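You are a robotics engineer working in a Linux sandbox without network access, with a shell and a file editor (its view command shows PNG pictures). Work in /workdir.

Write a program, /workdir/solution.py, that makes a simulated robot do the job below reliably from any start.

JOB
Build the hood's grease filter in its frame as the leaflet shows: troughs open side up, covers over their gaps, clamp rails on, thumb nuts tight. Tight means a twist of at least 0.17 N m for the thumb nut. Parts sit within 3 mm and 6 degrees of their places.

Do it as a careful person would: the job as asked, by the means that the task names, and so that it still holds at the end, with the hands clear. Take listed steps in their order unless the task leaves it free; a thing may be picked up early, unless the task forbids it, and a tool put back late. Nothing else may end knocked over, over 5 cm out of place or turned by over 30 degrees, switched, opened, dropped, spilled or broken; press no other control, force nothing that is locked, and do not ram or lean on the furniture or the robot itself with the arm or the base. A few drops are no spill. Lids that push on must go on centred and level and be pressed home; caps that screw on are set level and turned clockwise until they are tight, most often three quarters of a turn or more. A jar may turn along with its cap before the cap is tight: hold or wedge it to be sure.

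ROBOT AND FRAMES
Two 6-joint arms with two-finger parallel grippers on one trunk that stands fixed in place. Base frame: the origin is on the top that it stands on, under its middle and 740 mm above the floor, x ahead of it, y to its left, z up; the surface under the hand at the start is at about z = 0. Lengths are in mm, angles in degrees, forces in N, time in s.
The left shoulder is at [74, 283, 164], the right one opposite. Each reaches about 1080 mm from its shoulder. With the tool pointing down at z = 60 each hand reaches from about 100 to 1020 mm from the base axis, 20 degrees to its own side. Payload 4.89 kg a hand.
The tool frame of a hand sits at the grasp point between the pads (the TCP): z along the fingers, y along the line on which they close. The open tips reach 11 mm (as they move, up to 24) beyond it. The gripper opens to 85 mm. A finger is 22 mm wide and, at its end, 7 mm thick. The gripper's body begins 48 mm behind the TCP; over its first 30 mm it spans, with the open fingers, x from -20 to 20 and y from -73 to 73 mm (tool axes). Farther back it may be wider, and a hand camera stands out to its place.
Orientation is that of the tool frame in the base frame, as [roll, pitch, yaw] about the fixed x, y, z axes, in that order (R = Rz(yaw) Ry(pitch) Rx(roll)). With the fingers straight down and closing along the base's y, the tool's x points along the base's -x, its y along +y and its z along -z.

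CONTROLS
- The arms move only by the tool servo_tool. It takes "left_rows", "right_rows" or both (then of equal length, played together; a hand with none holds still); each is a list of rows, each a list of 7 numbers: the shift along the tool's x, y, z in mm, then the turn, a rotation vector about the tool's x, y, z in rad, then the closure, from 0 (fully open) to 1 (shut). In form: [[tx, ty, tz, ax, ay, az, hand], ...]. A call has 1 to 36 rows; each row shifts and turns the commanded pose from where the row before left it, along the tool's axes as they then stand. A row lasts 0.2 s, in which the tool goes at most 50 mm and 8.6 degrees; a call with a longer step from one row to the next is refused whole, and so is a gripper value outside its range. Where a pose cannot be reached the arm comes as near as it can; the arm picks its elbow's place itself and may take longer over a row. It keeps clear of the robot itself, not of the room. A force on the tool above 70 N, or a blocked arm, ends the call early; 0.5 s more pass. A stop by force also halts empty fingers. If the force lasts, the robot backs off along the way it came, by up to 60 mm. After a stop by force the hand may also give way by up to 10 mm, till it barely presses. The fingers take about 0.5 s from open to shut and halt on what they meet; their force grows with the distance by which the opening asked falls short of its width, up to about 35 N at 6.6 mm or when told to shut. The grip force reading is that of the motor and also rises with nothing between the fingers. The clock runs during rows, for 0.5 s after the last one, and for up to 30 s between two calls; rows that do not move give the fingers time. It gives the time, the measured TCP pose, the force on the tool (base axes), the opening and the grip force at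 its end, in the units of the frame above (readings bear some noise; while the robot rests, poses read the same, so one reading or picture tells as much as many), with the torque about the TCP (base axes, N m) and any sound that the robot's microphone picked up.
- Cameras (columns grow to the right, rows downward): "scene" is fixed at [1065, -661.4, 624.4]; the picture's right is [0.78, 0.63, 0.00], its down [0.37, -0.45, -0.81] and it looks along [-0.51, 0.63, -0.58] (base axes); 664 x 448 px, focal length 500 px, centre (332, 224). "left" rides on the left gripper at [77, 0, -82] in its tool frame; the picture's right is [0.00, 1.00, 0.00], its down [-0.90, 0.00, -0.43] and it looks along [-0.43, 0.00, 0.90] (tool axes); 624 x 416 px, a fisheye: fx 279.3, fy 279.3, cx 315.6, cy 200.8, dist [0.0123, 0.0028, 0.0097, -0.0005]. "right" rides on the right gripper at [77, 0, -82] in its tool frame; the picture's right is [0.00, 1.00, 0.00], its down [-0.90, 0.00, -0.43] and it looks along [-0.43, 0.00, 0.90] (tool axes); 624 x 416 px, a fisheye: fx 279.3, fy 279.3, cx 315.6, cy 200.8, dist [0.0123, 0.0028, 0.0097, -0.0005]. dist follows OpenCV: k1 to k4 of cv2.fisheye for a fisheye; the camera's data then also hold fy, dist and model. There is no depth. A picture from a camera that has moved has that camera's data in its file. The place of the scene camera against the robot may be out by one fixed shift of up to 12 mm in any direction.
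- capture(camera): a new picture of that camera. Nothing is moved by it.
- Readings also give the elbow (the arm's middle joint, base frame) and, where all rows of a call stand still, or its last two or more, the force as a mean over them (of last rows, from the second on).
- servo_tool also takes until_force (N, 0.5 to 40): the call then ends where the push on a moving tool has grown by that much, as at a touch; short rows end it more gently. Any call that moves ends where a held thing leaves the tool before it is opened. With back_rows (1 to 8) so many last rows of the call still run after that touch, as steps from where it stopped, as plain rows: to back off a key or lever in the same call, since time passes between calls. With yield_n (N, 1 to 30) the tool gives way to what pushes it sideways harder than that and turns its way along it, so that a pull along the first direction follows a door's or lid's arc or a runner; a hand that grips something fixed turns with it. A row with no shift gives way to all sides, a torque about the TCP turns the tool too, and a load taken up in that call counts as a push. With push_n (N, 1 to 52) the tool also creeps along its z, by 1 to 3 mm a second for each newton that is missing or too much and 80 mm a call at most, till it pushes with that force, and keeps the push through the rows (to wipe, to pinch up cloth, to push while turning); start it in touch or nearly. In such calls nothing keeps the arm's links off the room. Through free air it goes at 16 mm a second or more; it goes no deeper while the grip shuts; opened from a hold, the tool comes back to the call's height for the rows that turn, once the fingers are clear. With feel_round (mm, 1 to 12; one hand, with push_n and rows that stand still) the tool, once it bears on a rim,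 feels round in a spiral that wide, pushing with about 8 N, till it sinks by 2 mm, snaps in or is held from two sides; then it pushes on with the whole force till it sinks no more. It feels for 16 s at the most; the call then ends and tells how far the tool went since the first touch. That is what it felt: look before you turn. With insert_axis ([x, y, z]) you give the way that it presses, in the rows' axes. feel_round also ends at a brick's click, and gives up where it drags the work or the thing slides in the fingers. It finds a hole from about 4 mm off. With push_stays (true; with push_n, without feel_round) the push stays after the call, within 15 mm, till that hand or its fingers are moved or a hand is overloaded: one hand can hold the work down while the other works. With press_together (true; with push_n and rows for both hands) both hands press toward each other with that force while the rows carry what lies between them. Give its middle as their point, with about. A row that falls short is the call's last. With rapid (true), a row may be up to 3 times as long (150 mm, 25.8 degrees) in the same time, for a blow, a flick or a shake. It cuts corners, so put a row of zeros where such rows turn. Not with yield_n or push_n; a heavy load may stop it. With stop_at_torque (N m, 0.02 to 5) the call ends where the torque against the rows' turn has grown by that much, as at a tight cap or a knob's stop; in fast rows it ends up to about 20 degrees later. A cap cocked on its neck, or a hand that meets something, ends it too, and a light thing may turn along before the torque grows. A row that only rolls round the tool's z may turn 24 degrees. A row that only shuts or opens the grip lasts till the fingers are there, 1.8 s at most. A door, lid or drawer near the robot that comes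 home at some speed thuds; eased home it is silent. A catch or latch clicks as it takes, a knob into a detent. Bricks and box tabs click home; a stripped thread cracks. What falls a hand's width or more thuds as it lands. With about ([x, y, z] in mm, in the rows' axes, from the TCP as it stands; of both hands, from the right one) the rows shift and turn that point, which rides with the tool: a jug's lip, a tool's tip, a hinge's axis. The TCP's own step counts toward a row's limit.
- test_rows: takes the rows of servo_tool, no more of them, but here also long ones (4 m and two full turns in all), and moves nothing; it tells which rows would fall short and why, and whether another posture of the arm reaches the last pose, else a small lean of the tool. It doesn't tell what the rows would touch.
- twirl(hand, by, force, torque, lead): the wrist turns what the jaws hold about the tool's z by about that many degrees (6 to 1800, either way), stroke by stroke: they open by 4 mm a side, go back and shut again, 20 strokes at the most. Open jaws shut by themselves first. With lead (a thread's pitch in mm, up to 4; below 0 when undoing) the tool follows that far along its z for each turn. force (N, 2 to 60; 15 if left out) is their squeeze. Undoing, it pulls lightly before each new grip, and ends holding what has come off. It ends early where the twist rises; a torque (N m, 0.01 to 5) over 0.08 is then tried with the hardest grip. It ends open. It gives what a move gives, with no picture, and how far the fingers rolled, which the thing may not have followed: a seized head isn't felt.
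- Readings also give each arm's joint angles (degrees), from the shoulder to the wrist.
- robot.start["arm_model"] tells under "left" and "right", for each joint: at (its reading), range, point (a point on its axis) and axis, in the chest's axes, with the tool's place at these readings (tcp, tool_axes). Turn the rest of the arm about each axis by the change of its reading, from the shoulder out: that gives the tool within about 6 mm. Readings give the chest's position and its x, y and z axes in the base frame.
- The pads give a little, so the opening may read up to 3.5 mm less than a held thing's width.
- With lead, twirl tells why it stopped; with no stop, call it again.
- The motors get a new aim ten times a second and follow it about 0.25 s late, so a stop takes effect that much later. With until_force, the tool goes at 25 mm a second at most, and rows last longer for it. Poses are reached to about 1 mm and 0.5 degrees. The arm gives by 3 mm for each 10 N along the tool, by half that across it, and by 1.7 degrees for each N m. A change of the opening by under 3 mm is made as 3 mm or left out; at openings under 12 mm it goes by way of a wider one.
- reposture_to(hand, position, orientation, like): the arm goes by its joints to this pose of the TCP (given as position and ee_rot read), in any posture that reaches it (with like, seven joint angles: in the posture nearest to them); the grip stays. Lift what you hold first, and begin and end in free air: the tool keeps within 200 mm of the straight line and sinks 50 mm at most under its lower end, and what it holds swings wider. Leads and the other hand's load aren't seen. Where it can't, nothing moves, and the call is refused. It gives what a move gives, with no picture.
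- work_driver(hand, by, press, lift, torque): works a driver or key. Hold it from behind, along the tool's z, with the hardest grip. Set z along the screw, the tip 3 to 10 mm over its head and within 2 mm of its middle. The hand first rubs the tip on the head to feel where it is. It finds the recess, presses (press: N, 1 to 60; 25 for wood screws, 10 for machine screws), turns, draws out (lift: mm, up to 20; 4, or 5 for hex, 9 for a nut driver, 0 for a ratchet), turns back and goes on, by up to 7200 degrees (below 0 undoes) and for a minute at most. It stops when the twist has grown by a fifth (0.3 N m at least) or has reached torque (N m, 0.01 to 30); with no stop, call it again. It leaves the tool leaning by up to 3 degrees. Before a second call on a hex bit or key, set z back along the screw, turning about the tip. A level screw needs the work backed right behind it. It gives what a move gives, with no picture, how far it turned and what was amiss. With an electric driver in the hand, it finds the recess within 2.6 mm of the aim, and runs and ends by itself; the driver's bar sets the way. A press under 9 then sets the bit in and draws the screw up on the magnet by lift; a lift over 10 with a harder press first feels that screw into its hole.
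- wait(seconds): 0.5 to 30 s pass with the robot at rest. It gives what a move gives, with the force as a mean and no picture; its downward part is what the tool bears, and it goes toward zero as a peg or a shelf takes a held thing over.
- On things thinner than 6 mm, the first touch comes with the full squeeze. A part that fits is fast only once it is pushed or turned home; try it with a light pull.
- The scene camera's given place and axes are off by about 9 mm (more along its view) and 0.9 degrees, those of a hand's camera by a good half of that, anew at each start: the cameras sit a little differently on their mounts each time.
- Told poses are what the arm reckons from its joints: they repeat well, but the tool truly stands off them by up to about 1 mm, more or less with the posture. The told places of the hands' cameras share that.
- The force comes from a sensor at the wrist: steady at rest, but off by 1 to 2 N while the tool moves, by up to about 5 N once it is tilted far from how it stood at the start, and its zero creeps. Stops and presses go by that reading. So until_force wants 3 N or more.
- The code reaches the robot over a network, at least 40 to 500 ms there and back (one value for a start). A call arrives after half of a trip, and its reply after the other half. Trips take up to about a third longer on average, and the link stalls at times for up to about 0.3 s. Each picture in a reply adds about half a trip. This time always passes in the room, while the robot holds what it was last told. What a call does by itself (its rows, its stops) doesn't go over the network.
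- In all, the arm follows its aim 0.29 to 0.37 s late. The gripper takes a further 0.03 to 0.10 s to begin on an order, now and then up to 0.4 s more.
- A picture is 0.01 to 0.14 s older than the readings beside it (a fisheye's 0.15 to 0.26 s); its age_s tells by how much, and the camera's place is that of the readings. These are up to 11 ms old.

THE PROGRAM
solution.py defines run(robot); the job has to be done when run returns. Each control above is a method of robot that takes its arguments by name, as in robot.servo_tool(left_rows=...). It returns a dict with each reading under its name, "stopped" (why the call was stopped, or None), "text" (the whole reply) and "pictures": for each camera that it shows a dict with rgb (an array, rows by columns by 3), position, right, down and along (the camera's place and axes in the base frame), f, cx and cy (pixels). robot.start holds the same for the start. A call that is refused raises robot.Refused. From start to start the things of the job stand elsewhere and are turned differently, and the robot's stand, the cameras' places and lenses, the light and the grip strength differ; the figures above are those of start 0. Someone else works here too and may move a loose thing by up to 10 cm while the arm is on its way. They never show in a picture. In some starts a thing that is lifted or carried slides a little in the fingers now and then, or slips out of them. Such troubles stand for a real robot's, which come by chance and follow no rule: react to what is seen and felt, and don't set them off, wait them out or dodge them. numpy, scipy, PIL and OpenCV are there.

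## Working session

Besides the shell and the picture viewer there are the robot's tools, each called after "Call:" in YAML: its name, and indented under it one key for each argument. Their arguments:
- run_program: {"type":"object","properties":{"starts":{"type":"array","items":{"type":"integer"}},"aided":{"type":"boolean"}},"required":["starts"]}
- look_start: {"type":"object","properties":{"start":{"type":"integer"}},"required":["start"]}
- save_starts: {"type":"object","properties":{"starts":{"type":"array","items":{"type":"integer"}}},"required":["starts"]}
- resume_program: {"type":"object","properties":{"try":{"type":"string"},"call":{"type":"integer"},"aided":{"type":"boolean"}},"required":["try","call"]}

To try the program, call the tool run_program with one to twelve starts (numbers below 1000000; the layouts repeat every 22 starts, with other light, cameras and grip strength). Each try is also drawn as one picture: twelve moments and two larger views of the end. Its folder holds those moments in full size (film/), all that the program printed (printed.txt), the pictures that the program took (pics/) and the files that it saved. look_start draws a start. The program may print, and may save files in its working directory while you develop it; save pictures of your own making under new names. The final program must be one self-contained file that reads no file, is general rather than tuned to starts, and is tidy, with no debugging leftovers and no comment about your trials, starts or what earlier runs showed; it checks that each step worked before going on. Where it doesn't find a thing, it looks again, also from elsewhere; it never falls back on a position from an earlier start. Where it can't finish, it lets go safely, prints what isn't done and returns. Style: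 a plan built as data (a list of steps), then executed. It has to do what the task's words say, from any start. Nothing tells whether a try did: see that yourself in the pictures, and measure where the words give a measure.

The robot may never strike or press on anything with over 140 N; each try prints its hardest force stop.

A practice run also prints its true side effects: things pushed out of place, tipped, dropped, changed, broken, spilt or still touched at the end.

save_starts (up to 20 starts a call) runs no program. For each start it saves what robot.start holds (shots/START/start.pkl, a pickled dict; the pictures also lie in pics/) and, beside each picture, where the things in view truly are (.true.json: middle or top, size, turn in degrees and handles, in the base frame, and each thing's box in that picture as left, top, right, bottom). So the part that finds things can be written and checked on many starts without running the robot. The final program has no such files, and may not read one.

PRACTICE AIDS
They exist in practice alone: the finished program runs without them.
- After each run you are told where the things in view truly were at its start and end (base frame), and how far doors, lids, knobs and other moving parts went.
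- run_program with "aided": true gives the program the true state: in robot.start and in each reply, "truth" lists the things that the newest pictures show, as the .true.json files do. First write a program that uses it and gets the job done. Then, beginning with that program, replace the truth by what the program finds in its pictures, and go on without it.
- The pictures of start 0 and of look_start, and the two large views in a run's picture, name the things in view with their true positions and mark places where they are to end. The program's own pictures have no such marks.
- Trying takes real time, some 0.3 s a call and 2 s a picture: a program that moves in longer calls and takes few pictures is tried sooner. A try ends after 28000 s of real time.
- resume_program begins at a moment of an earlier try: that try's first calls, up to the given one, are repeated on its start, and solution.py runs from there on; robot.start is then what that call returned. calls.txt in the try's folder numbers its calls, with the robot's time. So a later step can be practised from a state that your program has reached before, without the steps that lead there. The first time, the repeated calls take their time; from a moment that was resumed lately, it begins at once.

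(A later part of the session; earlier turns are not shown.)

View /workdir/runs/002_start1/pics/000_scene.png

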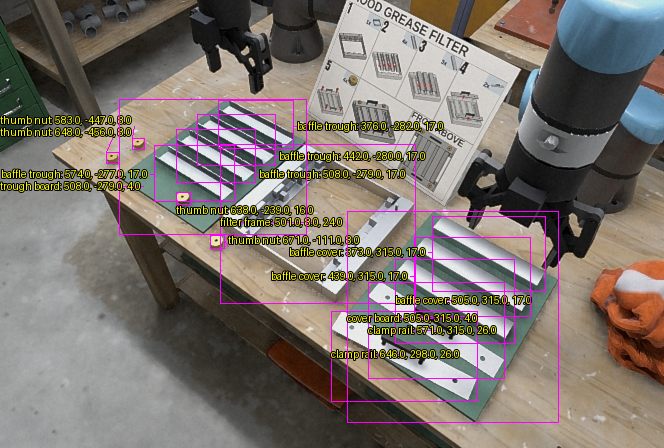

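```bash
cd /workdir; cat > dump.py <<'E'
import json,glob,pickle,sys
for s in range(20):
    th={}
    for c in ['scene','left','right']:
        for t in json.load(open(f'shots/{s}/pics/000_{c}.true.json'))['things']:
            th[(t['name'],tuple(t['centre']))]=t
    st=pickle.load(open(f'shots/{s}/start.pkl','rb'))
    print('==',s,st['left_position'],st['right_position'],'cam',st['pictures']['scene']['position'])
    for k,t in sorted(th.items()):
        print('   ',t['name'],t['centre'],t['size'],t['yaw'],t['tilt'],t['foot_top_z'], {a:b for a,b in t.items() if a not in('name','centre','size','yaw','tilt','foot_top_z','box')} or '')
E
python3 dump.py | head -330
```

```text
== 0 [528.2, 333.7, 306.5] [547.7, -121.1, 351.8] cam [1065.  -661.4  624.4]
    baffle cover [371.0, 322.0, 17.0] [216.0, 40.0, 18.0] 91.0 0 [8.0, 26.0] 
    baffle cover [437.0, 324.0, 17.0] [216.0, 40.0, 18.0] 91.0 0 [8.0, 26.0] 
    baffle cover [503.0, 325.0, 17.0] [216.0, 40.0, 18.0] 91.0 0 [8.0, 26.0] 
    baffle trough [373.0, -295.0, 17.0] [196.0, 40.0, 18.0] 90.0 0 [8.0, 26.0] 
    baffle trough [439.0, -295.0, 17.0] [196.0, 40.0, 18.0] 90.0 0 [8.0, 26.0] 
    baffle trough [505.0, -295.0, 17.0] [196.0, 40.0, 18.0] 90.0 0 [8.0, 26.0] 
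    baffle trough [571.0, -295.0, 17.0] [196.0, 40.0, 18.0] 90.0 0 [8.0, 26.0] 
    clamp rail [569.0, 327.0, 26.0] [250.0, 40.0, 35.0] 91.0 0 [8.0, 43.0] 
    clamp rail [635.0, 329.0, 26.0] [250.0, 40.0, 35.0] 91.0 0 [8.0, 43.0] 
    cover board [503.0, 325.0, 4.0] [270.0, 330.0, 8.0] 91.0 0 [0.0, 8.0] 
    filter frame [507.0, 16.0, 24.0] [282.0, 268.0, 48.0] 95.0 0 [0.0, 48.0] 
    thumb nut [584.0, -480.0, 8.0] [25.0, 25.0, 15.0] -32.0 0 [0.0, 15.0] 
    thumb nut [624.0, -180.0, 16.0] [25.0, 25.0, 15.0] -45.0 0 [8.0, 23.0] 
    thumb nut [654.0, -439.0, 12.0] [25.0, 25.0, 15.0] 9.0 90 [-5.0, 28.0] 
    thumb nut [684.0, -52.0, 8.0] [25.0, 25.0, 15.0] -95.0 0 [0.0, 15.0] 
    trough board [505.0, -295.0, 4.0] [250.0, 330.0, 8.0] 90.0 0 [0.0, 8.0] 
== 1 [604.8, 373.5, 351.9] [545.8, -129.0, 315.0] cam [1031.8  419.2  835.3]
    baffle cover [373.0, 315.0, 17.0] [216.0, 40.0, 18.0] 90.0 0 [8.0, 26.0] 
    baffle cover [439.0, 315.0, 17.0] [216.0, 40.0, 18.0] 90.0 0 [8.0, 26.0] 
    baffle cover [505.0, 315.0, 17.0] [216.0, 40.0, 18.0] 90.0 0 [8.0, 26.0] 
    baffle trough [376.0, -282.0, 17.0] [196.0, 40.0, 18.0] 91.0 0 [8.0, 26.0] 
    baffle trough [442.0, -280.0, 17.0] [196.0, 40.0, 18.0] 91.0 0 [8.0, 26.0] 
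    baffle trough [508.0, -279.0, 17.0] [196.0, 40.0, 18.0] 91.0 0 [8.0, 26.0] 
    baffle trough [574.0, -277.0, 17.0] [196.0, 40.0, 18.0] 91.0 0 [8.0, 26.0] 
    clamp rail [571.0, 315.0, 26.0] [250.0, 40.0, 35.0] 90.0 0 [8.0, 43.0] 
    clamp rail [646.0, 298.0, 26.0] [250.0, 40.0, 35.0] -82.0 0 [8.0, 43.0] 
    cover board [505.0, 315.0, 4.0] [270.0, 330.0, 8.0] 90.0 0 [0.0, 8.0] 
    filter frame [501.0, 8.0, 24.0] [282.0, 268.0, 48.0] 91.0 0 [0.0, 48.0] 
    thumb nut [583.0, -447.0, 8.0] [25.0, 25.0, 15.0] 79.0 0 [0.0, 15.0] 
    thumb nut [638.0, -239.0, 16.0] [25.0, 25.0, 15.0] -37.0 0 [8.0, 23.0] 
    thumb nut [648.0, -456.0, 8.0] [25.0, 25.0, 15.0] -14.0 0 [0.0, 15.0] 
    thumb nut [671.0, -111.0, 8.0] [25.0, 25.0, 15.0] 158.0 0 [0.0, 15.0] 
    trough board [508.0, -279.0, 4.0] [250.0, 330.0, 8.0] 91.0 0 [0.0, 8.0] 
== 2 [562.1, 397.8, 330.2] [582.7, -184.7, 246.5] cam [1175.7 -998.2  795.2]
    baffle cover [377.0, 319.0, 17.0] [216.0, 40.0, 18.0] 90.0 0 [8.0, 26.0] 
    baffle cover [443.0, 319.0, 17.0] [216.0, 40.0, 18.0] 90.0 0 [8.0, 26.0] 
    baffle cover [509.0, 319.0, 17.0] [216.0, 40.0, 18.0] 90.0 0 [8.0, 26.0] 
    baffle trough [375.0, -276.0, 17.0] [196.0, 40.0, 18.0] 87.0 0 [8.0, 26.0] 
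    baffle trough [440.0, -279.0, 17.0] [196.0, 40.0, 18.0] 87.0 0 [8.0, 26.0] 
    baffle trough [506.0, -282.0, 17.0] [196.0, 40.0, 18.0] 87.0 0 [8.0, 26.0] 
    baffle trough [572.0, -285.0, 17.0] [196.0, 40.0, 18.0] 87.0 0 [8.0, 26.0] 
    clamp rail [575.0, 319.0, 26.0] [250.0, 40.0, 35.0] 90.0 0 [8.0, 43.0] 
    clamp rail [641.0, 318.0, 26.0] [250.0, 40.0, 35.0] 90.0 0 [8.0, 43.0] 
    cover board [509.0, 319.0, 4.0] [270.0, 330.0, 8.0] 90.0 0 [0.0, 8.0] 
    filter frame [470.0, 10.0, 24.0] [282.0, 268.0, 48.0] 89.0 0 [0.0, 48.0] 
    thumb nut [524.0, -493.0, 8.0] [25.0, 25.0, 15.0] -1.0 0 [0.0, 15.0] 
    thumb nut [594.0, -504.0, 8.0] [25.0, 25.0, 15.0] 54.0 0 [0.0, 15.0] 
    thumb nut [659.0, 20.0, 8.0] [25.0, 25.0, 15.0] -1.0 0 [0.0, 15.0] 
    thumb nut [692.0, -351.0, 8.0] [25.0, 25.0, 15.0] 31.0 0 [0.0, 15.0] 
    trough board [506.0, -282.0, 4.0] [250.0, 330.0, 8.0] 87.0 0 [0.0, 8.0] 
== 3 [513.4, 226.7, 296.6] [553.1, -261.5, 284.4] cam [1074.3 -549.2  761.5]
    baffle cover [372.0, 283.0, 17.0] [216.0, 40.0, 18.0] 92.0 0 [8.0, 26.0] 
    baffle cover [437.0, 306.0, 17.0] [216.0, 40.0, 18.0] 91.0 0 [8.0, 26.0] 
    baffle cover [503.0, 308.0, 17.0] [216.0, 40.0, 18.0] 91.0 0 [8.0, 26.0] 
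    baffle trough [373.0, -295.0, 17.0] [196.0, 40.0, 18.0] 90.0 0 [8.0, 26.0] 
    baffle trough [439.0, -295.0, 17.0] [196.0, 40.0, 18.0] 90.0 0 [8.0, 26.0] 
    baffle trough [505.0, -295.0, 17.0] [196.0, 40.0, 18.0] 90.0 0 [8.0, 26.0] 
    baffle trough [571.0, -295.0, 17.0] [196.0, 40.0, 18.0] 90.0 0 [8.0, 26.0] 
    clamp rail [569.0, 310.0, 26.0] [250.0, 40.0, 35.0] 91.0 0 [8.0, 43.0] 
    clamp rail [646.0, 353.0, 26.0] [250.0, 40.0, 35.0] -98.0 0 [8.0, 43.0] 
    cover board [503.0, 308.0, 4.0] [270.0, 330.0, 8.0] 91.0 0 [0.0, 8.0] 
    filter frame [450.0, -4.0, 24.0] [282.0, 268.0, 48.0] 175.0 0 [0.0, 48.0] 
    thumb nut [534.0, -474.0, 8.0] [25.0, 25.0, 15.0] -44.0 0 [0.0, 15.0] 
    thumb nut [614.0, -454.0, 8.0] [25.0, 25.0, 15.0] -98.0 0 [0.0, 15.0] 
    thumb nut [658.0, -313.0, 16.0] [25.0, 25.0, 15.0] -130.0 0 [8.0, 23.0] 
    thumb nut [669.0, -179.0, 16.0] [25.0, 25.0, 15.0] -92.0 0 [8.0, 23.0] 
    trough board [505.0, -295.0, 4.0] [250.0, 330.0, 8.0] 90.0 0 [0.0, 8.0] 
== 4 [538.0, 159.1, 289.9] [489.4, -273.2, 312.2] cam [ 919.6 -716.7  673.5]
    baffle cover [373.0, 315.0, 17.0] [216.0, 40.0, 18.0] 90.0 0 [8.0, 26.0] 
    baffle cover [439.0, 315.0, 17.0] [216.0, 40.0, 18.0] 90.0 0 [8.0, 26.0] 
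    baffle cover [505.0, 315.0, 17.0] [216.0, 40.0, 18.0] 90.0 0 [8.0, 26.0] 
    baffle trough [373.0, -295.0, 17.0] [196.0, 40.0, 18.0] 90.0 0 [8.0, 26.0] 
    baffle trough [439.0, -295.0, 17.0] [196.0, 40.0, 18.0] 90.0 0 [8.0, 26.0] 
    baffle trough [505.0, -295.0, 17.0] [196.0, 40.0, 18.0] 90.0 0 [8.0, 26.0] 
    baffle trough [571.0, -295.0, 17.0] [196.0, 40.0, 18.0] 90.0 0 [8.0, 26.0] 
    clamp rail [571.0, 315.0, 26.0] [250.0, 40.0, 35.0] 90.0 0 [8.0, 43.0] 
    clamp rail [660.0, 386.0, 26.0] [250.0, 40.0, 35.0] -96.0 0 [8.0, 43.0] 
    cover board [505.0, 315.0, 4.0] [270.0, 330.0, 8.0] 90.0 0 [0.0, 8.0] 
    filter frame [487.0, 7.0, 24.0] [282.0, 268.0, 48.0] 95.0 0 [0.0, 48.0] 
    thumb nut [433.0, -429.0, 8.0] [25.0, 25.0, 15.0] -19.0 8 [-1.0, 18.0] 
    thumb nut [612.0, -456.0, 8.0] [25.0, 25.0, 15.0] 108.0 0 [0.0, 15.0] 
    thumb nut [641.0, -265.0, 16.0] [25.0, 25.0, 15.0] -138.0 0 [8.0, 23.0] 
    thumb nut [674.0, -128.0, 8.0] [25.0, 25.0, 15.0] 65.0 0 [0.0, 15.0] 
    trough board [505.0, -295.0, 4.0] [250.0, 330.0, 8.0] 90.0 0 [0.0, 8.0] 
== 5 [296.0, 250.9, 262.1] [474.5, -16.0, 285.6] cam [888.7 785.5 692.3]
    baffle cover [366.0, 386.0, 17.0] [216.0, 40.0, 18.0] 93.0 0 [8.0, 26.0] 
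    baffle cover [439.0, 415.0, 17.0] [216.0, 40.0, 18.0] 90.0 0 [8.0, 26.0] 
    baffle cover [505.0, 415.0, 17.0] [216.0, 40.0, 18.0] 90.0 0 [8.0, 26.0] 
    baffle trough [373.0, -195.0, 17.0] [196.0, 40.0, 18.0] 90.0 0 [8.0, 26.0] 
    baffle trough [439.0, -195.0, 17.0] [196.0, 40.0, 18.0] 90.0 0 [8.0, 26.0] 
    baffle trough [505.0, -195.0, 17.0] [196.0, 40.0, 18.0] 90.0 0 [8.0, 26.0] 
    baffle trough [571.0, -195.0, 17.0] [196.0, 40.0, 18.0] 90.0 0 [8.0, 26.0] 
    clamp rail [571.0, 415.0, 26.0] [250.0, 40.0, 35.0] 90.0 0 [8.0, 43.0] 
    clamp rail [637.0, 415.0, 26.0] [250.0, 40.0, 35.0] 90.0 0 [8.0, 43.0] 
    filter frame [487.0, 105.0, 24.0] [282.0, 268.0, 48.0] 91.0 0 [0.0, 48.0] 
    leaflet [183.0, 67.0, 133.0] [420.0, 193.0, 265.0] 96.0 0 [0.0, 265.0] 
    thumb nut [419.0, -334.0, 8.0] [25.0, 25.0, 15.0] 49.0 0 [0.0, 15.0] 
    thumb nut [656.0, 72.0, 8.0] [25.0, 25.0, 15.0] 158.0 0 [0.0, 15.0] 
    thumb nut [683.0, -290.0, 12.0] [25.0, 25.0, 15.0] -91.0 90 [-5.0, 28.0] 
    thumb nut [685.0, -151.0, 8.0] [25.0, 25.0, 15.0] 48.0 0 [0.0, 15.0] 
    trough board [505.0, -195.0, 4.0] [250.0, 330.0, 8.0] 90.0 0 [0.0, 8.0] 
== 6 [523.7, 201.6, 331.2] [525.1, -197.1, 289.4] cam [808.  742.5 708.4]
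    baffle cover [373.0, 315.0, 17.0] [216.0, 40.0, 18.0] 90.0 0 [8.0, 26.0] 
    baffle cover [439.0, 315.0, 17.0] [216.0, 40.0, 18.0] 90.0 0 [8.0, 26.0] 
    baffle cover [505.0, 315.0, 17.0] [216.0, 40.0, 18.0] 90.0 0 [8.0, 26.0] 
    baffle trough [363.0, -420.0, 17.0] [196.0, 40.0, 18.0] 85.0 0 [8.0, 26.0] 
    baffle trough [435.0, -316.0, 17.0] [196.0, 40.0, 18.0] 94.0 0 [8.0, 26.0] 
    baffle trough [501.0, -312.0, 17.0] [196.0, 40.0, 18.0] 94.0 0 [8.0, 26.0] 
    baffle trough [567.0, -307.0, 17.0] [196.0, 40.0, 18.0] 94.0 0 [8.0, 26.0] 
    clamp rail [571.0, 315.0, 26.0] [250.0, 40.0, 35.0] 90.0 0 [8.0, 43.0] 
    clamp rail [658.0, 272.0, 26.0] [250.0, 40.0, 35.0] 74.0 0 [8.0, 43.0] 
    cover board [505.0, 315.0, 4.0] [270.0, 330.0, 8.0] 90.0 0 [0.0, 8.0] 
    filter frame [438.0, 18.0, 24.0] [282.0, 268.0, 48.0] 0.0 0 [0.0, 48.0] 
    thumb nut [613.0, -203.0, 16.0] [25.0, 25.0, 15.0] 63.0 0 [8.0, 23.0] 
    thumb nut [625.0, -400.0, 16.0] [25.0, 25.0, 15.0] -75.0 0 [8.0, 23.0] 
    thumb nut [626.0, -140.0, 8.0] [25.0, 25.0, 15.0] 4.0 0 [0.0, 15.0] 
    thumb nut [703.0, -318.0, 8.0] [25.0, 25.0, 15.0] 120.0 180 [0.0, 15.0] 
    trough board [501.0, -312.0, 4.0] [250.0, 330.0, 8.0] 94.0 0 [0.0, 8.0] 
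== 7 [508.5, 236.7, 290.2] [519.9, -209.1, 310.2] cam [1092.2 -860.   939.9]
    baffle cover [375.0, 311.0, 17.0] [216.0, 40.0, 18.0] 92.0 0 [8.0, 26.0] 
    baffle cover [441.0, 313.0, 17.0] [216.0, 40.0, 18.0] 92.0 0 [8.0, 26.0] 
    baffle cover [507.0, 315.0, 17.0] [216.0, 40.0, 18.0] 92.0 0 [8.0, 26.0] 
    baffle trough [375.0, -315.0, 17.0] [196.0, 40.0, 18.0] 95.0 0 [8.0, 26.0] 
    baffle trough [440.0, -310.0, 17.0] [196.0, 40.0, 18.0] 95.0 0 [8.0, 26.0] 
    baffle trough [506.0, -304.0, 17.0] [196.0, 40.0, 18.0] 95.0 0 [8.0, 26.0] 
    baffle trough [572.0, -299.0, 17.0] [196.0, 40.0, 18.0] 95.0 0 [8.0, 26.0] 
    clamp rail [573.0, 317.0, 26.0] [250.0, 40.0, 35.0] 92.0 0 [8.0, 43.0] 
    clamp rail [639.0, 319.0, 26.0] [250.0, 40.0, 35.0] 92.0 0 [8.0, 43.0] 
    cover board [507.0, 315.0, 4.0] [270.0, 330.0, 8.0] 92.0 0 [0.0, 8.0] 
    filter frame [522.0, 12.0, 24.0] [282.0, 268.0, 48.0] 93.0 0 [0.0, 48.0] 
    thumb nut [638.0, -222.0, 16.0] [25.0, 25.0, 15.0] 161.0 0 [8.0, 23.0] 
    thumb nut [671.0, -295.0, 16.0] [25.0, 25.0, 15.0] 91.0 0 [8.0, 23.0] 
    thumb nut [674.0, -393.0, 16.0] [25.0, 25.0, 15.0] -31.0 0 [8.0, 23.0] 
    thumb nut [699.0, -57.0, 8.0] [25.0, 25.0, 15.0] -9.0 0 [0.0, 15.0] 
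    trough board [506.0, -304.0, 4.0] [250.0, 330.0, 8.0] 95.0 0 [0.0, 8.0] 
== 8 [312.0, 231.5, 277.5] [653.7, -282.0, 271.9] cam [1030.2  871.6 1088.7]
    baffle cover [374.0, 405.0, 17.0] [216.0, 40.0, 18.0] 99.0 0 [8.0, 26.0] 
    baffle cover [439.0, 416.0, 17.0] [216.0, 40.0, 18.0] 99.0 0 [8.0, 26.0] 
    baffle cover [504.0, 426.0, 17.0] [216.0, 40.0, 18.0] 99.0 0 [8.0, 26.0] 
    baffle trough [373.0, -195.0, 17.0] [196.0, 40.0, 18.0] 90.0 0 [8.0, 26.0] 
    baffle trough [439.0, -195.0, 17.0] [196.0, 40.0, 18.0] 90.0 0 [8.0, 26.0] 
    baffle trough [505.0, -195.0, 17.0] [196.0, 40.0, 18.0] 90.0 0 [8.0, 26.0] 
    baffle trough [571.0, -195.0, 17.0] [196.0, 40.0, 18.0] 90.0 0 [8.0, 26.0] 
    clamp rail [569.0, 437.0, 26.0] [250.0, 40.0, 35.0] 99.0 0 [8.0, 43.0] 
    clamp rail [634.0, 448.0, 26.0] [250.0, 40.0, 35.0] 99.0 0 [8.0, 43.0] 
    filter frame [466.0, 96.0, 24.0] [282.0, 268.0, 48.0] 89.0 0 [0.0, 48.0] 
    leaflet [177.0, 117.0, 133.0] [420.0, 193.0, 265.0] 89.0 0 [0.0, 265.0] 
    thumb nut [470.0, -328.0, 11.0] [25.0, 25.0, 15.0] -79.0 53 [-5.0, 27.0] 
    thumb nut [645.0, 22.0, 8.0] [25.0, 25.0, 15.0] 149.0 0 [0.0, 15.0] 
    thumb nut [682.0, 183.0, 8.0] [25.0, 25.0, 15.0] -177.0 0 [0.0, 15.0] 
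    thumb nut [693.0, -255.0, 8.0] [25.0, 25.0, 15.0] 10.0 0 [0.0, 15.0] 
    trough board [505.0, -195.0, 4.0] [250.0, 330.0, 8.0] 90.0 0 [0.0, 8.0] 
== 9 [582.8, 343.9, 254.4] [642.3, -159.2, 253.1] cam [1061.2  505.9  738.9]
    baffle cover [371.0, 282.0, 17.0] [216.0, 40.0, 18.0] -83.0 0 [8.0, 26.0] 
    baffle cover [439.0, 315.0, 17.0] [216.0, 40.0, 18.0] 90.0 0 [8.0, 26.0] 
    baffle cover [505.0, 315.0, 17.0] [216.0, 40.0, 18.0] 90.0 0 [8.0, 26.0] 
    baffle trough [376.0, -310.0, 17.0] [196.0, 40.0, 18.0] 87.0 0 [8.0, 26.0] 
    baffle trough [442.0, -313.0, 17.0] [196.0, 40.0, 18.0] 87.0 0 [8.0, 26.0] 
    baffle trough [508.0, -316.0, 17.0] [196.0, 40.0, 18.0] 87.0 0 [8.0, 26.0] 
    baffle trough [574.0, -319.0, 17.0] [196.0, 40.0, 18.0] 87.0 0 [8.0, 26.0] 
    clamp rail [571.0, 315.0, 26.0] [250.0, 40.0, 35.0] 90.0 0 [8.0, 43.0] 
    clamp rail [684.0, 298.0, 23.0] [250.0, 40.0, 35.0] 88.0 14 [0.0, 45.0] 
    cover board [505.0, 315.0, 4.0] [270.0, 330.0, 8.0] 90.0 0 [0.0, 8.0] 
    filter frame [485.0, 11.0, 24.0] [282.0, 268.0, 48.0] 90.0 0 [0.0, 48.0] 
    thumb nut [489.0, -451.0, 10.0] [25.0, 25.0, 15.0] 177.0 50 [-7.0, 27.0] 
    thumb nut [655.0, -107.0, 8.0] [25.0, 25.0, 15.0] 93.0 0 [0.0, 15.0] 
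    thumb nut [673.0, -13.0, 8.0] [25.0, 25.0, 15.0] -138.0 0 [0.0, 15.0] 
    thumb nut [682.0, 83.0, 8.0] [25.0, 25.0, 15.0] 87.0 0 [0.0, 15.0] 
    trough board [508.0, -316.0, 4.0] [250.0, 330.0, 8.0] 87.0 0 [0.0, 8.0] 
== 10 [581.2, 276.4, 335.5] [536.2, -164.5, 273.4] cam [ 1211.8 -1122.    378.1]
    baffle cover [373.0, 315.0, 17.0] [216.0, 40.0, 18.0] 90.0 0 [8.0, 26.0] 
    baffle cover [441.0, 364.0, 17.0] [216.0, 40.0, 18.0] -93.0 0 [8.0, 26.0] 
    baffle cover [505.0, 315.0, 17.0] [216.0, 40.0, 18.0] 90.0 0 [8.0, 26.0] 
    baffle trough [373.0, -295.0, 17.0] [196.0, 40.0, 18.0] 90.0 0 [8.0, 26.0] 
    baffle trough [439.0, -295.0, 17.0] [196.0, 40.0, 18.0] 90.0 0 [8.0, 26.0] 
    baffle trough [505.0, -295.0, 17.0] [196.0, 40.0, 18.0] 90.0 0 [8.0, 26.0] 
    baffle trough [571.0, -295.0, 17.0] [196.0, 40.0, 18.0] 90.0 0 [8.0, 26.0] 
    clamp rail [571.0, 315.0, 26.0] [250.0, 40.0, 35.0] 90.0 0 [8.0, 43.0] 
    clamp rail [635.0, 402.0, 26.0] [250.0, 40.0, 35.0] -89.0 0 [8.0, 43.0] 
    cover board [505.0, 315.0, 4.0] [270.0, 330.0, 8.0] 90.0 0 [0.0, 8.0] 
    filter frame [466.0, 16.0, 24.0] [282.0, 268.0, 48.0] 93.0 0 [0.0, 48.0] 
    thumb nut [501.0, -495.0, 8.0] [25.0, 25.0, 15.0] 89.0 0 [0.0, 15.0] 
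    thumb nut [535.0, -162.0, 10.0] [25.0, 25.0, 15.0] -58.0 50 [-7.0, 27.0] 
    thumb nut [583.0, -460.0, 8.0] [25.0, 25.0, 15.0] -56.0 0 [0.0, 15.0] 
    thumb nut [648.0, -123.0, 8.0] [25.0, 25.0, 15.0] -65.0 0 [0.0, 15.0] 
    trough board [505.0, -295.0, 4.0] [250.0, 330.0, 8.0] 90.0 0 [0.0, 8.0] 
== 11 [463.0, 317.1, 264.0] [548.9, -119.3, 289.3] cam [909.5 660.8 828.8]
    baffle cover [376.0, 422.0, 17.0] [216.0, 40.0, 18.0] 88.0 0 [8.0, 26.0] 
    baffle cover [442.0, 420.0, 17.0] [216.0, 40.0, 18.0] 88.0 0 [8.0, 26.0] 
    baffle cover [508.0, 417.0, 17.0] [216.0, 40.0, 18.0] 88.0 0 [8.0, 26.0] 
    baffle trough [373.0, -195.0, 17.0] [196.0, 40.0, 18.0] 90.0 0 [8.0, 26.0] 
    baffle trough [439.0, -195.0, 17.0] [196.0, 40.0, 18.0] 90.0 0 [8.0, 26.0] 
    baffle trough [505.0, -195.0, 17.0] [196.0, 40.0, 18.0] 90.0 0 [8.0, 26.0] 
    baffle trough [571.0, -195.0, 17.0] [196.0, 40.0, 18.0] 90.0 0 [8.0, 26.0] 
    clamp rail [574.0, 415.0, 26.0] [250.0, 40.0, 35.0] 88.0 0 [8.0, 43.0] 
    clamp rail [640.0, 413.0, 26.0] [250.0, 40.0, 35.0] 88.0 0 [8.0, 43.0] 
    cover board [508.0, 417.0, 4.0] [270.0, 330.0, 8.0] 88.0 0 [0.0, 8.0] 
    filter frame [495.0, 110.0, 24.0] [282.0, 268.0, 48.0] 90.0 0 [0.0, 48.0] 
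    thumb nut [394.0, -62.0, 11.0] [25.0, 25.0, 15.0] -136.0 57 [-8.0, 30.0] 
    thumb nut [468.0, -388.0, 8.0] [25.0, 25.0, 15.0] -62.0 0 [0.0, 15.0] 
    thumb nut [663.0, 26.0, 8.0] [25.0, 25.0, 15.0] -87.0 0 [0.0, 15.0] 
    thumb nut [674.0, 158.0, 8.0] [25.0, 25.0, 15.0] 83.0 0 [0.0, 15.0] 
    trough board [505.0, -195.0, 4.0] [250.0, 330.0, 8.0] 90.0 0 [0.0, 8.0] 
== 12 [483.4, 284.9, 245.7] [554.6, -85.4, 319.7] cam [1168.3  851.4 1003.2]
    baffle cover [372.0, 368.0, 17.0] [216.0, 40.0, 18.0] 88.0 0 [8.0, 26.0] 
    baffle cover [438.0, 365.0, 17.0] [216.0, 40.0, 18.0] 88.0 0 [8.0, 26.0] 
    baffle cover [504.0, 363.0, 17.0] [216.0, 40.0, 18.0] 88.0 0 [8.0, 26.0] 
    baffle trough [352.0, -334.0, 17.0] [196.0, 40.0, 18.0] -80.0 0 [8.0, 26.0] 
    baffle trough [439.0, -245.0, 17.0] [196.0, 40.0, 18.0] 90.0 0 [8.0, 26.0] 
    baffle trough [505.0, -245.0, 17.0] [196.0, 40.0, 18.0] 90.0 0 [8.0, 26.0] 
    baffle trough [571.0, -245.0, 17.0] [196.0, 40.0, 18.0] 90.0 0 [8.0, 26.0] 
    clamp rail [570.0, 360.0, 26.0] [250.0, 40.0, 35.0] 88.0 0 [8.0, 43.0] 
    clamp rail [635.0, 358.0, 26.0] [250.0, 40.0, 35.0] 88.0 0 [8.0, 43.0] 
    cover board [504.0, 363.0, 4.0] [270.0, 330.0, 8.0] 88.0 0 [0.0, 8.0] 
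    filter frame [502.0, 56.0, 24.0] [282.0, 268.0, 48.0] 87.0 0 [0.0, 48.0] 
    thumb nut [352.0, -179.0, 16.0] [25.0, 25.0, 15.0] -30.0 0 [8.0, 23.0] 
    thumb nut [651.0, -368.0, 16.0] [25.0, 25.0, 15.0] -32.0 0 [8.0, 23.0] 
    thumb nut [678.0, -262.0, 10.0] [25.0, 25.0, 15.0] -144.0 53 [-7.0, 28.0] 
    thumb nut [687.0, -62.0, 8.0] [25.0, 25.0, 15.0] 103.0 0 [0.0, 15.0] 
    trough board [505.0, -245.0, 4.0] [250.0, 330.0, 8.0] 90.0 0 [0.0, 8.0] 
== 13 [618.7, 329.4, 332.9] [543.8, -138.3, 248.7] cam [1105.2 -569.8  738.4]
    baffle cover [373.0, 304.0, 17.0] [216.0, 40.0, 18.0] 91.0 0 [8.0, 26.0] 
    baffle cover [439.0, 305.0, 17.0] [216.0, 40.0, 18.0] 91.0 0 [8.0, 26.0] 
    baffle cover [505.0, 306.0, 17.0] [216.0, 40.0, 18.0] 91.0 0 [8.0, 26.0] 
    baffle trough [373.0, -295.0, 17.0] [196.0, 40.0, 18.0] 90.0 0 [8.0, 26.0] 
    baffle trough [439.0, -270.0, 17.0] [196.0, 40.0, 18.0] -85.0 0 [8.0, 26.0] 
    baffle trough [505.0, -295.0, 17.0] [196.0, 40.0, 18.0] 90.0 0 [8.0, 26.0] 
    baffle trough [571.0, -295.0, 17.0] [196.0, 40.0, 18.0] 90.0 0 [8.0, 26.0] 
    clamp rail [571.0, 306.0, 26.0] [250.0, 40.0, 35.0] 91.0 0 [8.0, 43.0] 
    clamp rail [668.0, 322.0, 26.0] [250.0, 40.0, 35.0] -100.0 0 [8.0, 43.0] 
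    cover board [505.0, 306.0, 4.0] [270.0, 330.0, 8.0] 91.0 0 [0.0, 8.0] 
    filter frame [480.0, 3.0, 24.0] [282.0, 268.0, 48.0] 88.0 0 [0.0, 48.0] 
    thumb nut [538.0, -490.0, 8.0] [25.0, 25.0, 15.0] 135.0 0 [0.0, 15.0] 
    thumb nut [662.0, -35.0, 8.0] [25.0, 25.0, 15.0] 37.0 0 [0.0, 15.0] 
    thumb nut [684.0, -214.0, 8.0] [25.0, 25.0, 15.0] -111.0 0 [0.0, 15.0] 
    thumb nut [692.0, -355.0, 8.0] [25.0, 25.0, 15.0] 51.0 0 [0.0, 15.0] 
    trough board [505.0, -295.0, 4.0] [250.0, 330.0, 8.0] 90.0 0 [0.0, 8.0] 
== 14 [511.7, 229.9, 296.1] [535.5, -166.5, 324.3] cam [1255.5 -869.4  825.7]
    baffle cover [369.0, 343.0, 17.0] [216.0, 40.0, 18.0] 91.0 0 [8.0, 26.0] 
    baffle cover [435.0, 345.0, 17.0] [216.0, 40.0, 18.0] 91.0 0 [8.0, 26.0] 
    baffle cover [501.0, 346.0, 17.0] [216.0, 40.0, 18.0] 91.0 0 [8.0, 26.0] 
    baffle trough [373.0, -295.0, 17.0] [196.0, 40.0, 18.0] 90.0 0 [8.0, 26.0] 
    baffle trough [439.0, -295.0, 17.0] [196.0, 40.0, 18.0] 90.0 0 [8.0, 26.0] 
    baffle trough [505.0, -295.0, 17.0] [196.0, 40.0, 18.0] 90.0 0 [8.0, 26.0] 
    baffle trough [571.0, -295.0, 17.0] [196.0, 40.0, 18.0] 90.0 0 [8.0, 26.0] 
    clamp rail [567.0, 347.0, 26.0] [250.0, 40.0, 35.0] 91.0 0 [8.0, 43.0] 
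    clamp rail [678.0, 342.0, 24.0] [250.0, 40.0, 35.0] -95.0 11 [0.0, 47.0] 
    cover board [501.0, 346.0, 4.0] [270.0, 330.0, 8.0] 91.0 0 [0.0, 8.0] 
    filter frame [476.0, 15.0, 24.0] [282.0, 268.0, 48.0] 82.0 0 [0.0, 48.0] 
    thumb nut [202.0, -282.0, 8.0] [25.0, 25.0, 15.0] 89.0 0 [0.0, 15.0] 
    thumb nut [664.0, -467.0, 8.0] [25.0, 25.0, 15.0] -121.0 0 [0.0, 15.0] 
    thumb nut [665.0, -86.0, 8.0] [25.0, 25.0, 15.0] 76.0 0 [0.0, 15.0] 
    thumb nut [678.0, -194.0, 10.0] [25.0, 25.0, 15.0] -149.0 56 [-7.0, 28.0] 
    trough board [505.0, -295.0, 4.0] [250.0, 330.0, 8.0] 90.0 0 [0.0, 8.0] 
== 15 [567.3, 341.7, 339.9] [546.9, -125.2, 341.0] cam [1055.6  477.7  815.4]
    baffle cover [377.0, 364.0, 17.0] [216.0, 40.0, 18.0] 91.0 0 [8.0, 26.0] 
    baffle cover [443.0, 365.0, 17.0] [216.0, 40.0, 18.0] 91.0 0 [8.0, 26.0] 
    baffle cover [509.0, 366.0, 17.0] [216.0, 40.0, 18.0] 91.0 0 [8.0, 26.0] 
    baffle trough [373.0, -245.0, 17.0] [196.0, 40.0, 18.0] 90.0 0 [8.0, 26.0] 
    baffle trough [439.0, -245.0, 17.0] [196.0, 40.0, 18.0] 90.0 0 [8.0, 26.0] 
    baffle trough [505.0, -245.0, 17.0] [196.0, 40.0, 18.0] 90.0 0 [8.0, 26.0] 
    baffle trough [571.0, -245.0, 17.0] [196.0, 40.0, 18.0] 90.0 0 [8.0, 26.0] 
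    clamp rail [575.0, 367.0, 26.0] [250.0, 40.0, 35.0] 91.0 0 [8.0, 43.0] 
    clamp rail [693.0, 311.0, 22.0] [250.0, 40.0, 35.0] -90.0 14 [0.0, 44.0] 
    cover board [509.0, 366.0, 4.0] [270.0, 330.0, 8.0] 91.0 0 [0.0, 8.0] 
    filter frame [472.0, 46.0, 24.0] [282.0, 268.0, 48.0] -91.0 0 [0.0, 48.0] 
    thumb nut [388.0, -389.0, 8.0] [25.0, 25.0, 15.0] 106.0 0 [0.0, 15.0] 
    thumb nut [564.0, -431.0, 8.0] [25.0, 25.0, 15.0] -134.0 0 [0.0, 15.0] 
    thumb nut [643.0, -409.0, 8.0] [25.0, 25.0, 15.0] -98.0 0 [0.0, 15.0] 
    thumb nut [651.0, 8.0, 8.0] [25.0, 25.0, 15.0] -7.0 0 [0.0, 15.0] 
    trough board [505.0, -245.0, 4.0] [250.0, 330.0, 8.0] 90.0 0 [0.0, 8.0] 
== 16 [501.3, 251.6, 345.8] [662.3, -251.4, 276.3] cam [1091.4  765.3 1082.8]
    baffle cover [370.0, 326.0, 17.0] [216.0, 40.0, 18.0] 89.0 0 [8.0, 26.0] 
    baffle cover [436.0, 325.0, 17.0] [216.0, 40.0, 18.0] 89.0 0 [8.0, 26.0] 
    baffle cover [502.0, 324.0, 17.0] [216.0, 40.0, 18.0] 89.0 0 [8.0, 26.0] 
    baffle trough [373.0, -295.0, 17.0] [196.0, 40.0, 18.0] 90.0 0 [8.0, 26.0] 
    baffle trough [439.0, -295.0, 17.0] [196.0, 40.0, 18.0] 90.0 0 [8.0, 26.0] 
    baffle trough [505.0, -295.0, 17.0] [196.0, 40.0, 18.0] 90.0 0 [8.0, 26.0] 
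    baffle trough [571.0, -295.0, 17.0] [196.0, 40.0, 18.0] 90.0 0 [8.0, 26.0] 
    clamp rail [568.0, 323.0, 26.0] [250.0, 40.0, 35.0] 89.0 0 [8.0, 43.0] 
    clamp rail [635.0, 373.0, 26.0] [250.0, 40.0, 35.0] -85.0 0 [8.0, 43.0] 
    cover board [502.0, 324.0, 4.0] [270.0, 330.0, 8.0] 89.0 0 [0.0, 8.0] 
    filter frame [465.0, 14.0, 24.0] [282.0, 268.0, 48.0] 3.0 0 [0.0, 48.0] 
    thumb nut [615.0, -428.0, 8.0] [25.0, 25.0, 15.0] -122.0 8 [-1.0, 18.0] 
    thumb nut [645.0, -350.0, 16.0] [25.0, 25.0, 15.0] 20.0 0 [8.0, 23.0] 
    thumb nut [651.0, 49.0, 8.0] [25.0, 25.0, 15.0] -24.0 0 [0.0, 15.0] 
    thumb nut [668.0, -298.0, 16.0] [25.0, 25.0, 15.0] 75.0 0 [8.0, 23.0] 
    trough board [505.0, -295.0, 4.0] [250.0, 330.0, 8.0] 90.0 0 [0.0, 8.0] 
== 17 [592.1, 190.1, 308.5] [489.4, -274.2, 284.0] cam [ 952.3 -689.4  734.4]
    baffle cover [375.0, 385.0, 17.0] [216.0, 40.0, 18.0] -86.0 0 [8.0, 26.0] 
    baffle cover [440.0, 334.0, 17.0] [216.0, 40.0, 18.0] 89.0 0 [8.0, 26.0] 
    baffle cover [506.0, 333.0, 17.0] [216.0, 40.0, 18.0] 89.0 0 [8.0, 26.0] 
    baffle trough [373.0, -295.0, 17.0] [196.0, 40.0, 18.0] 90.0 0 [8.0, 26.0] 
    baffle trough [439.0, -295.0, 17.0] [196.0, 40.0, 18.0] 90.0 0 [8.0, 26.0] 
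    baffle trough [505.0, -295.0, 17.0] [196.0, 40.0, 18.0] 90.0 0 [8.0, 26.0] 
    baffle trough [571.0, -295.0, 17.0] [196.0, 40.0, 18.0] 90.0 0 [8.0, 26.0] 
    clamp rail [572.0, 332.0, 26.0] [250.0, 40.0, 35.0] 89.0 0 [8.0, 43.0] 
    clamp rail [638.0, 331.0, 26.0] [250.0, 40.0, 35.0] 89.0 0 [8.0, 43.0] 
    cover board [506.0, 333.0, 4.0] [270.0, 330.0, 8.0] 89.0 0 [0.0, 8.0] 
    filter frame [469.0, -2.0, 24.0] [282.0, 268.0, 48.0] 86.0 0 [0.0, 48.0] 
    thumb nut [374.0, -459.0, 8.0] [25.0, 25.0, 15.0] -67.0 0 [0.0, 15.0] 
    thumb nut [621.0, -222.0, 16.0] [25.0, 25.0, 15.0] -125.0 0 [8.0, 23.0] 
    thumb nut [686.0, -94.0, 8.0] [25.0, 25.0, 15.0] -144.0 0 [0.0, 15.0] 
    thumb nut [689.0, -406.0, 8.0] [25.0, 25.0, 15.0] 122.0 0 [0.0, 15.0] 
    trough board [505.0, -295.0, 4.0] [250.0, 330.0, 8.0] 90.0 0 [0.0, 8.0] 
== 18 [538.8, 155.8, 278.6] [508.5, -236.7, 342.1] cam [ 779.8   50.5 1080. ]
    baffle cover [372.0, 324.0, 17.0] [216.0, 40.0, 18.0] 91.0 0 [8.0, 26.0] 
    baffle cover [438.0, 326.0, 17.0] [216.0, 40.0, 18.0] 91.0 0 [8.0, 26.0] 
    baffle cover [504.0, 327.0, 17.0] [216.0, 40.0, 18.0] 91.0 0 [8.0, 26.0] 
    baffle trough [436.0, -283.0, 17.0] [196.0, 40.0, 18.0] 88.0 0 [8.0, 26.0] 
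    baffle trough [472.0, -428.0, 14.0] [196.0, 40.0, 18.0] 4.0 10 [0.0, 28.0] 
    baffle trough [502.0, -286.0, 17.0] [196.0, 40.0, 18.0] 88.0 0 [8.0, 26.0] 
    baffle trough [568.0, -288.0, 17.0] [196.0, 40.0, 18.0] 88.0 0 [8.0, 26.0] 
    clamp rail [570.0, 328.0, 26.0] [250.0, 40.0, 35.0] 91.0 0 [8.0, 43.0] 
    clamp rail [635.0, 330.0, 26.0] [250.0, 40.0, 35.0] 91.0 0 [8.0, 43.0] 
    cover board [504.0, 327.0, 4.0] [270.0, 330.0, 8.0] 91.0 0 [0.0, 8.0] 
    filter frame [456.0, 18.0, 24.0] [282.0, 268.0, 48.0] 94.0 0 [0.0, 48.0] 
    thumb nut [497.0, -163.0, 16.0] [25.0, 25.0, 15.0] -99.0 0 [8.0, 23.0] 
    thumb nut [625.0, -463.0, 8.0] [25.0, 25.0, 15.0] -95.0 0 [0.0, 15.0] 
    thumb nut [643.0, -23.0, 8.0] [25.0, 25.0, 15.0] 155.0 0 [0.0, 15.0] 
    thumb nut [675.0, -107.0, 8.0] [25.0, 25.0, 15.0] -116.0 0 [0.0, 15.0] 
    trough board [502.0, -286.0, 4.0] [250.0, 330.0, 8.0] 88.0 0 [0.0, 8.0] 
== 19 [523.6, 201.1, 262.9] [534.6, -171.4, 254.5] cam [1071.4  462.8  772.2]
    baffle cover [373.0, 315.0, 17.0] [216.0, 40.0, 18.0] 90.0 0 [8.0, 26.0] 
    baffle cover [439.0, 315.0, 17.0] [216.0, 40.0, 18.0] 90.0 0 [8.0, 26.0] 
    baffle cover [505.0, 315.0, 17.0] [216.0, 40.0, 18.0] 90.0 0 [8.0, 26.0] 
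    baffle trough [373.0, -295.0, 17.0] [196.0, 40.0, 18.0] 90.0 0 [8.0, 26.0] 
    baffle trough [439.0, -295.0, 17.0] [196.0, 40.0, 18.0] 90.0 0 [8.0, 26.0] 
    baffle trough [509.0, -328.0, 17.0] [196.0, 40.0, 18.0] 87.0 0 [8.0, 26.0] 
```

```bash
cd /workdir; mkdir -p view; python3 -c "
import pickle,cv2,numpy as np
for b in range(2):
  ims=[pickle.load(open(f'shots/{s}/start.pkl','rb'))['pictures']['scene']['rgb'] for s in range(b*9,b*9+9)]
  m=np.vstack([np.hstack(ims[i*3:i*3+3]) for i in range(3)])
  cv2.imwrite(f'view/scenes{b}.png',m[:,:,::-1])
"
```

```text
(no output)
```

View /workdir/view/scenes0.png

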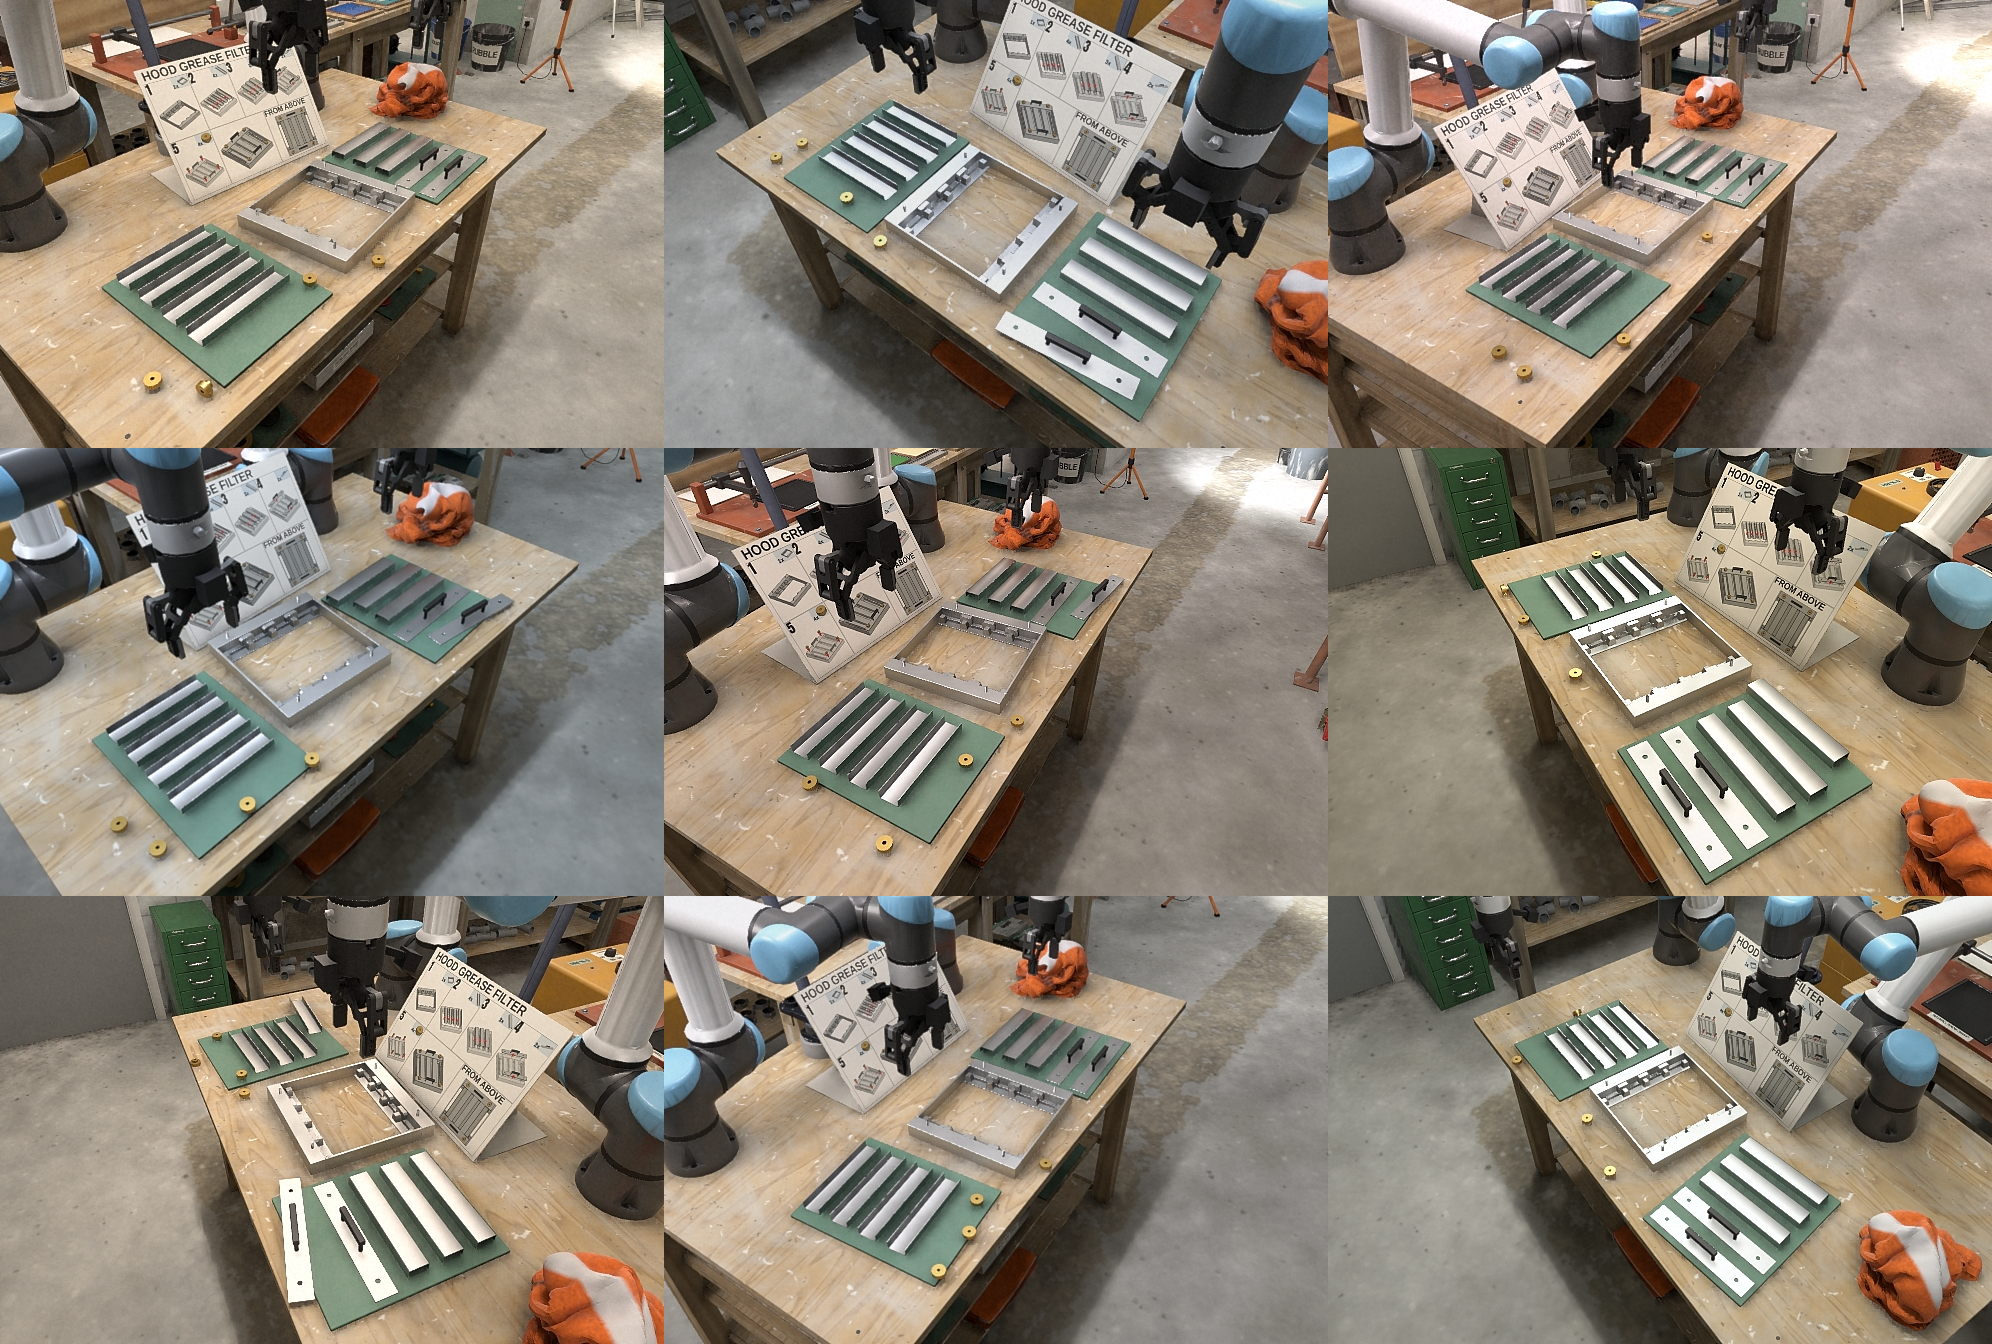

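```bash
cd /workdir; cat > base.py <<'E'
import numpy as np, pickle, cv2
from scipy.spatial.transform import Rotation as Rot

def rpy(r): return Rot.from_euler('xyz', r, degrees=True).as_matrix()
def rz(a): return Rot.from_euler('z', a, degrees=True).as_matrix()
def ry(a): return Rot.from_euler('y', a, degrees=True).as_matrix()
def rx(a): return Rot.from_euler('x', a, degrees=True).as_matrix()
DOWN = np.diag([-1., 1., -1.])
def down(yaw=0., tilt=0.): return rz(yaw) @ DOWN @ ry(tilt)

class Bot:
    def __init__(s, robot):
        s.r = robot; s.last = robot.start; s.grip = {'left': 0., 'right': 0.}; s.n = 0
    def pose(s, h): return np.array(s.last[h+'_position'], float), rpy(s.last[h+'_ee_rot'])
    def rows(s, p0, R0, p1, R1, g, step=45., ang=8.):
        rv = Rot.from_matrix(R0.T @ R1).as_rotvec()
        n = int(max(1, np.ceil(np.linalg.norm(p1-p0)/step), np.ceil(np.degrees(np.linalg.norm(rv))/ang)))
        out = []; R = R0
        for i in range(n):
            out.append([*(R.T @ (p1-p0)/n), *(rv/n), g]); R = R @ Rot.from_rotvec(rv/n).as_matrix()
        return [[float(v) for v in r] for r in out]
    def servo(s, h, rows, **k):
        s.last = s.r.servo_tool(**{h+'_rows': rows}, **k); return s.last
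    def go(s, h, p, R=None, g=None, step=45., ang=8., **k):
        p0, R0 = s.pose(h)
        if R is None: R = R0
        if g is not None: s.grip[h] = g
        rows = s.rows(p0, R0, np.array(p, float), R, s.grip[h], step, ang)
        for i in range(0, len(rows), 36): s.servo(h, rows[i:i+36], **k)
        q, Q = s.pose(h)
        print(h, 'go', np.round(p,1), 'err', np.round(q-p,2), 'ang %.2f' % np.degrees(Rot.from_matrix(R.T@Q).magnitude()), s.last['stopped'], 'F', s.last[h+'_wrist_force'], 'w', s.last[h+'_width'], 't', s.last['clock'], s.last[h+'_joint angles'])
        return s.last
    def snap(s, cam, name):
        r = s.r.capture(camera=cam)
        pickle.dump(r, open(f'{name}.pkl', 'wb'))
        return r
E
cat > ex1.py <<'E'
def run(robot):
    b = Bot(robot)
    print(robot.start.keys())
    T = {t['name']: t for t in robot.start['truth']} if isinstance(robot.start['truth'], list) else robot.start['truth']
    print(T)
    b.go('left', [500, 400, 300], down(0))
    b.go('right', [520, 16, 200], down(0, 0))
    r = b.snap('right', 'a'); print(r['text']); print(r.keys())
    print(b.last['text']); print(b.last['pictures'].keys())
    def view(c, yaw, tilt, name):
        R = down(yaw, tilt)
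        b.go('right', np.array(c) - R @ [77, 0, -82], R)
        b.snap('right', name)
    view([480, 16, 260], 0, 25, 'top')
    view([440, 90, 180], 0, 25, 'top2')
    view([560, 90, 180], 0, 25, 'top3')
    view([507, 0, 190], 90, 0, 'side')
    view([440, 40, 170], 90, 0, 'side2')
    view([570, 50, 170], 90, 0, 'side3')
    view([600, -430, 170], 0, 0, 'nuts')
    view([590, -439, 130], 0, 0, 'nuts2')
    view([450, -60, 300], 120, -10, 'leaf0')
    view([400, -80, 260], 170, -35, 'leaf1')
    view([400, 100, 260], 170, -35, 'leaf2')
E
cat base.py ex1.py > solution.py
```

```text
(no output)
```

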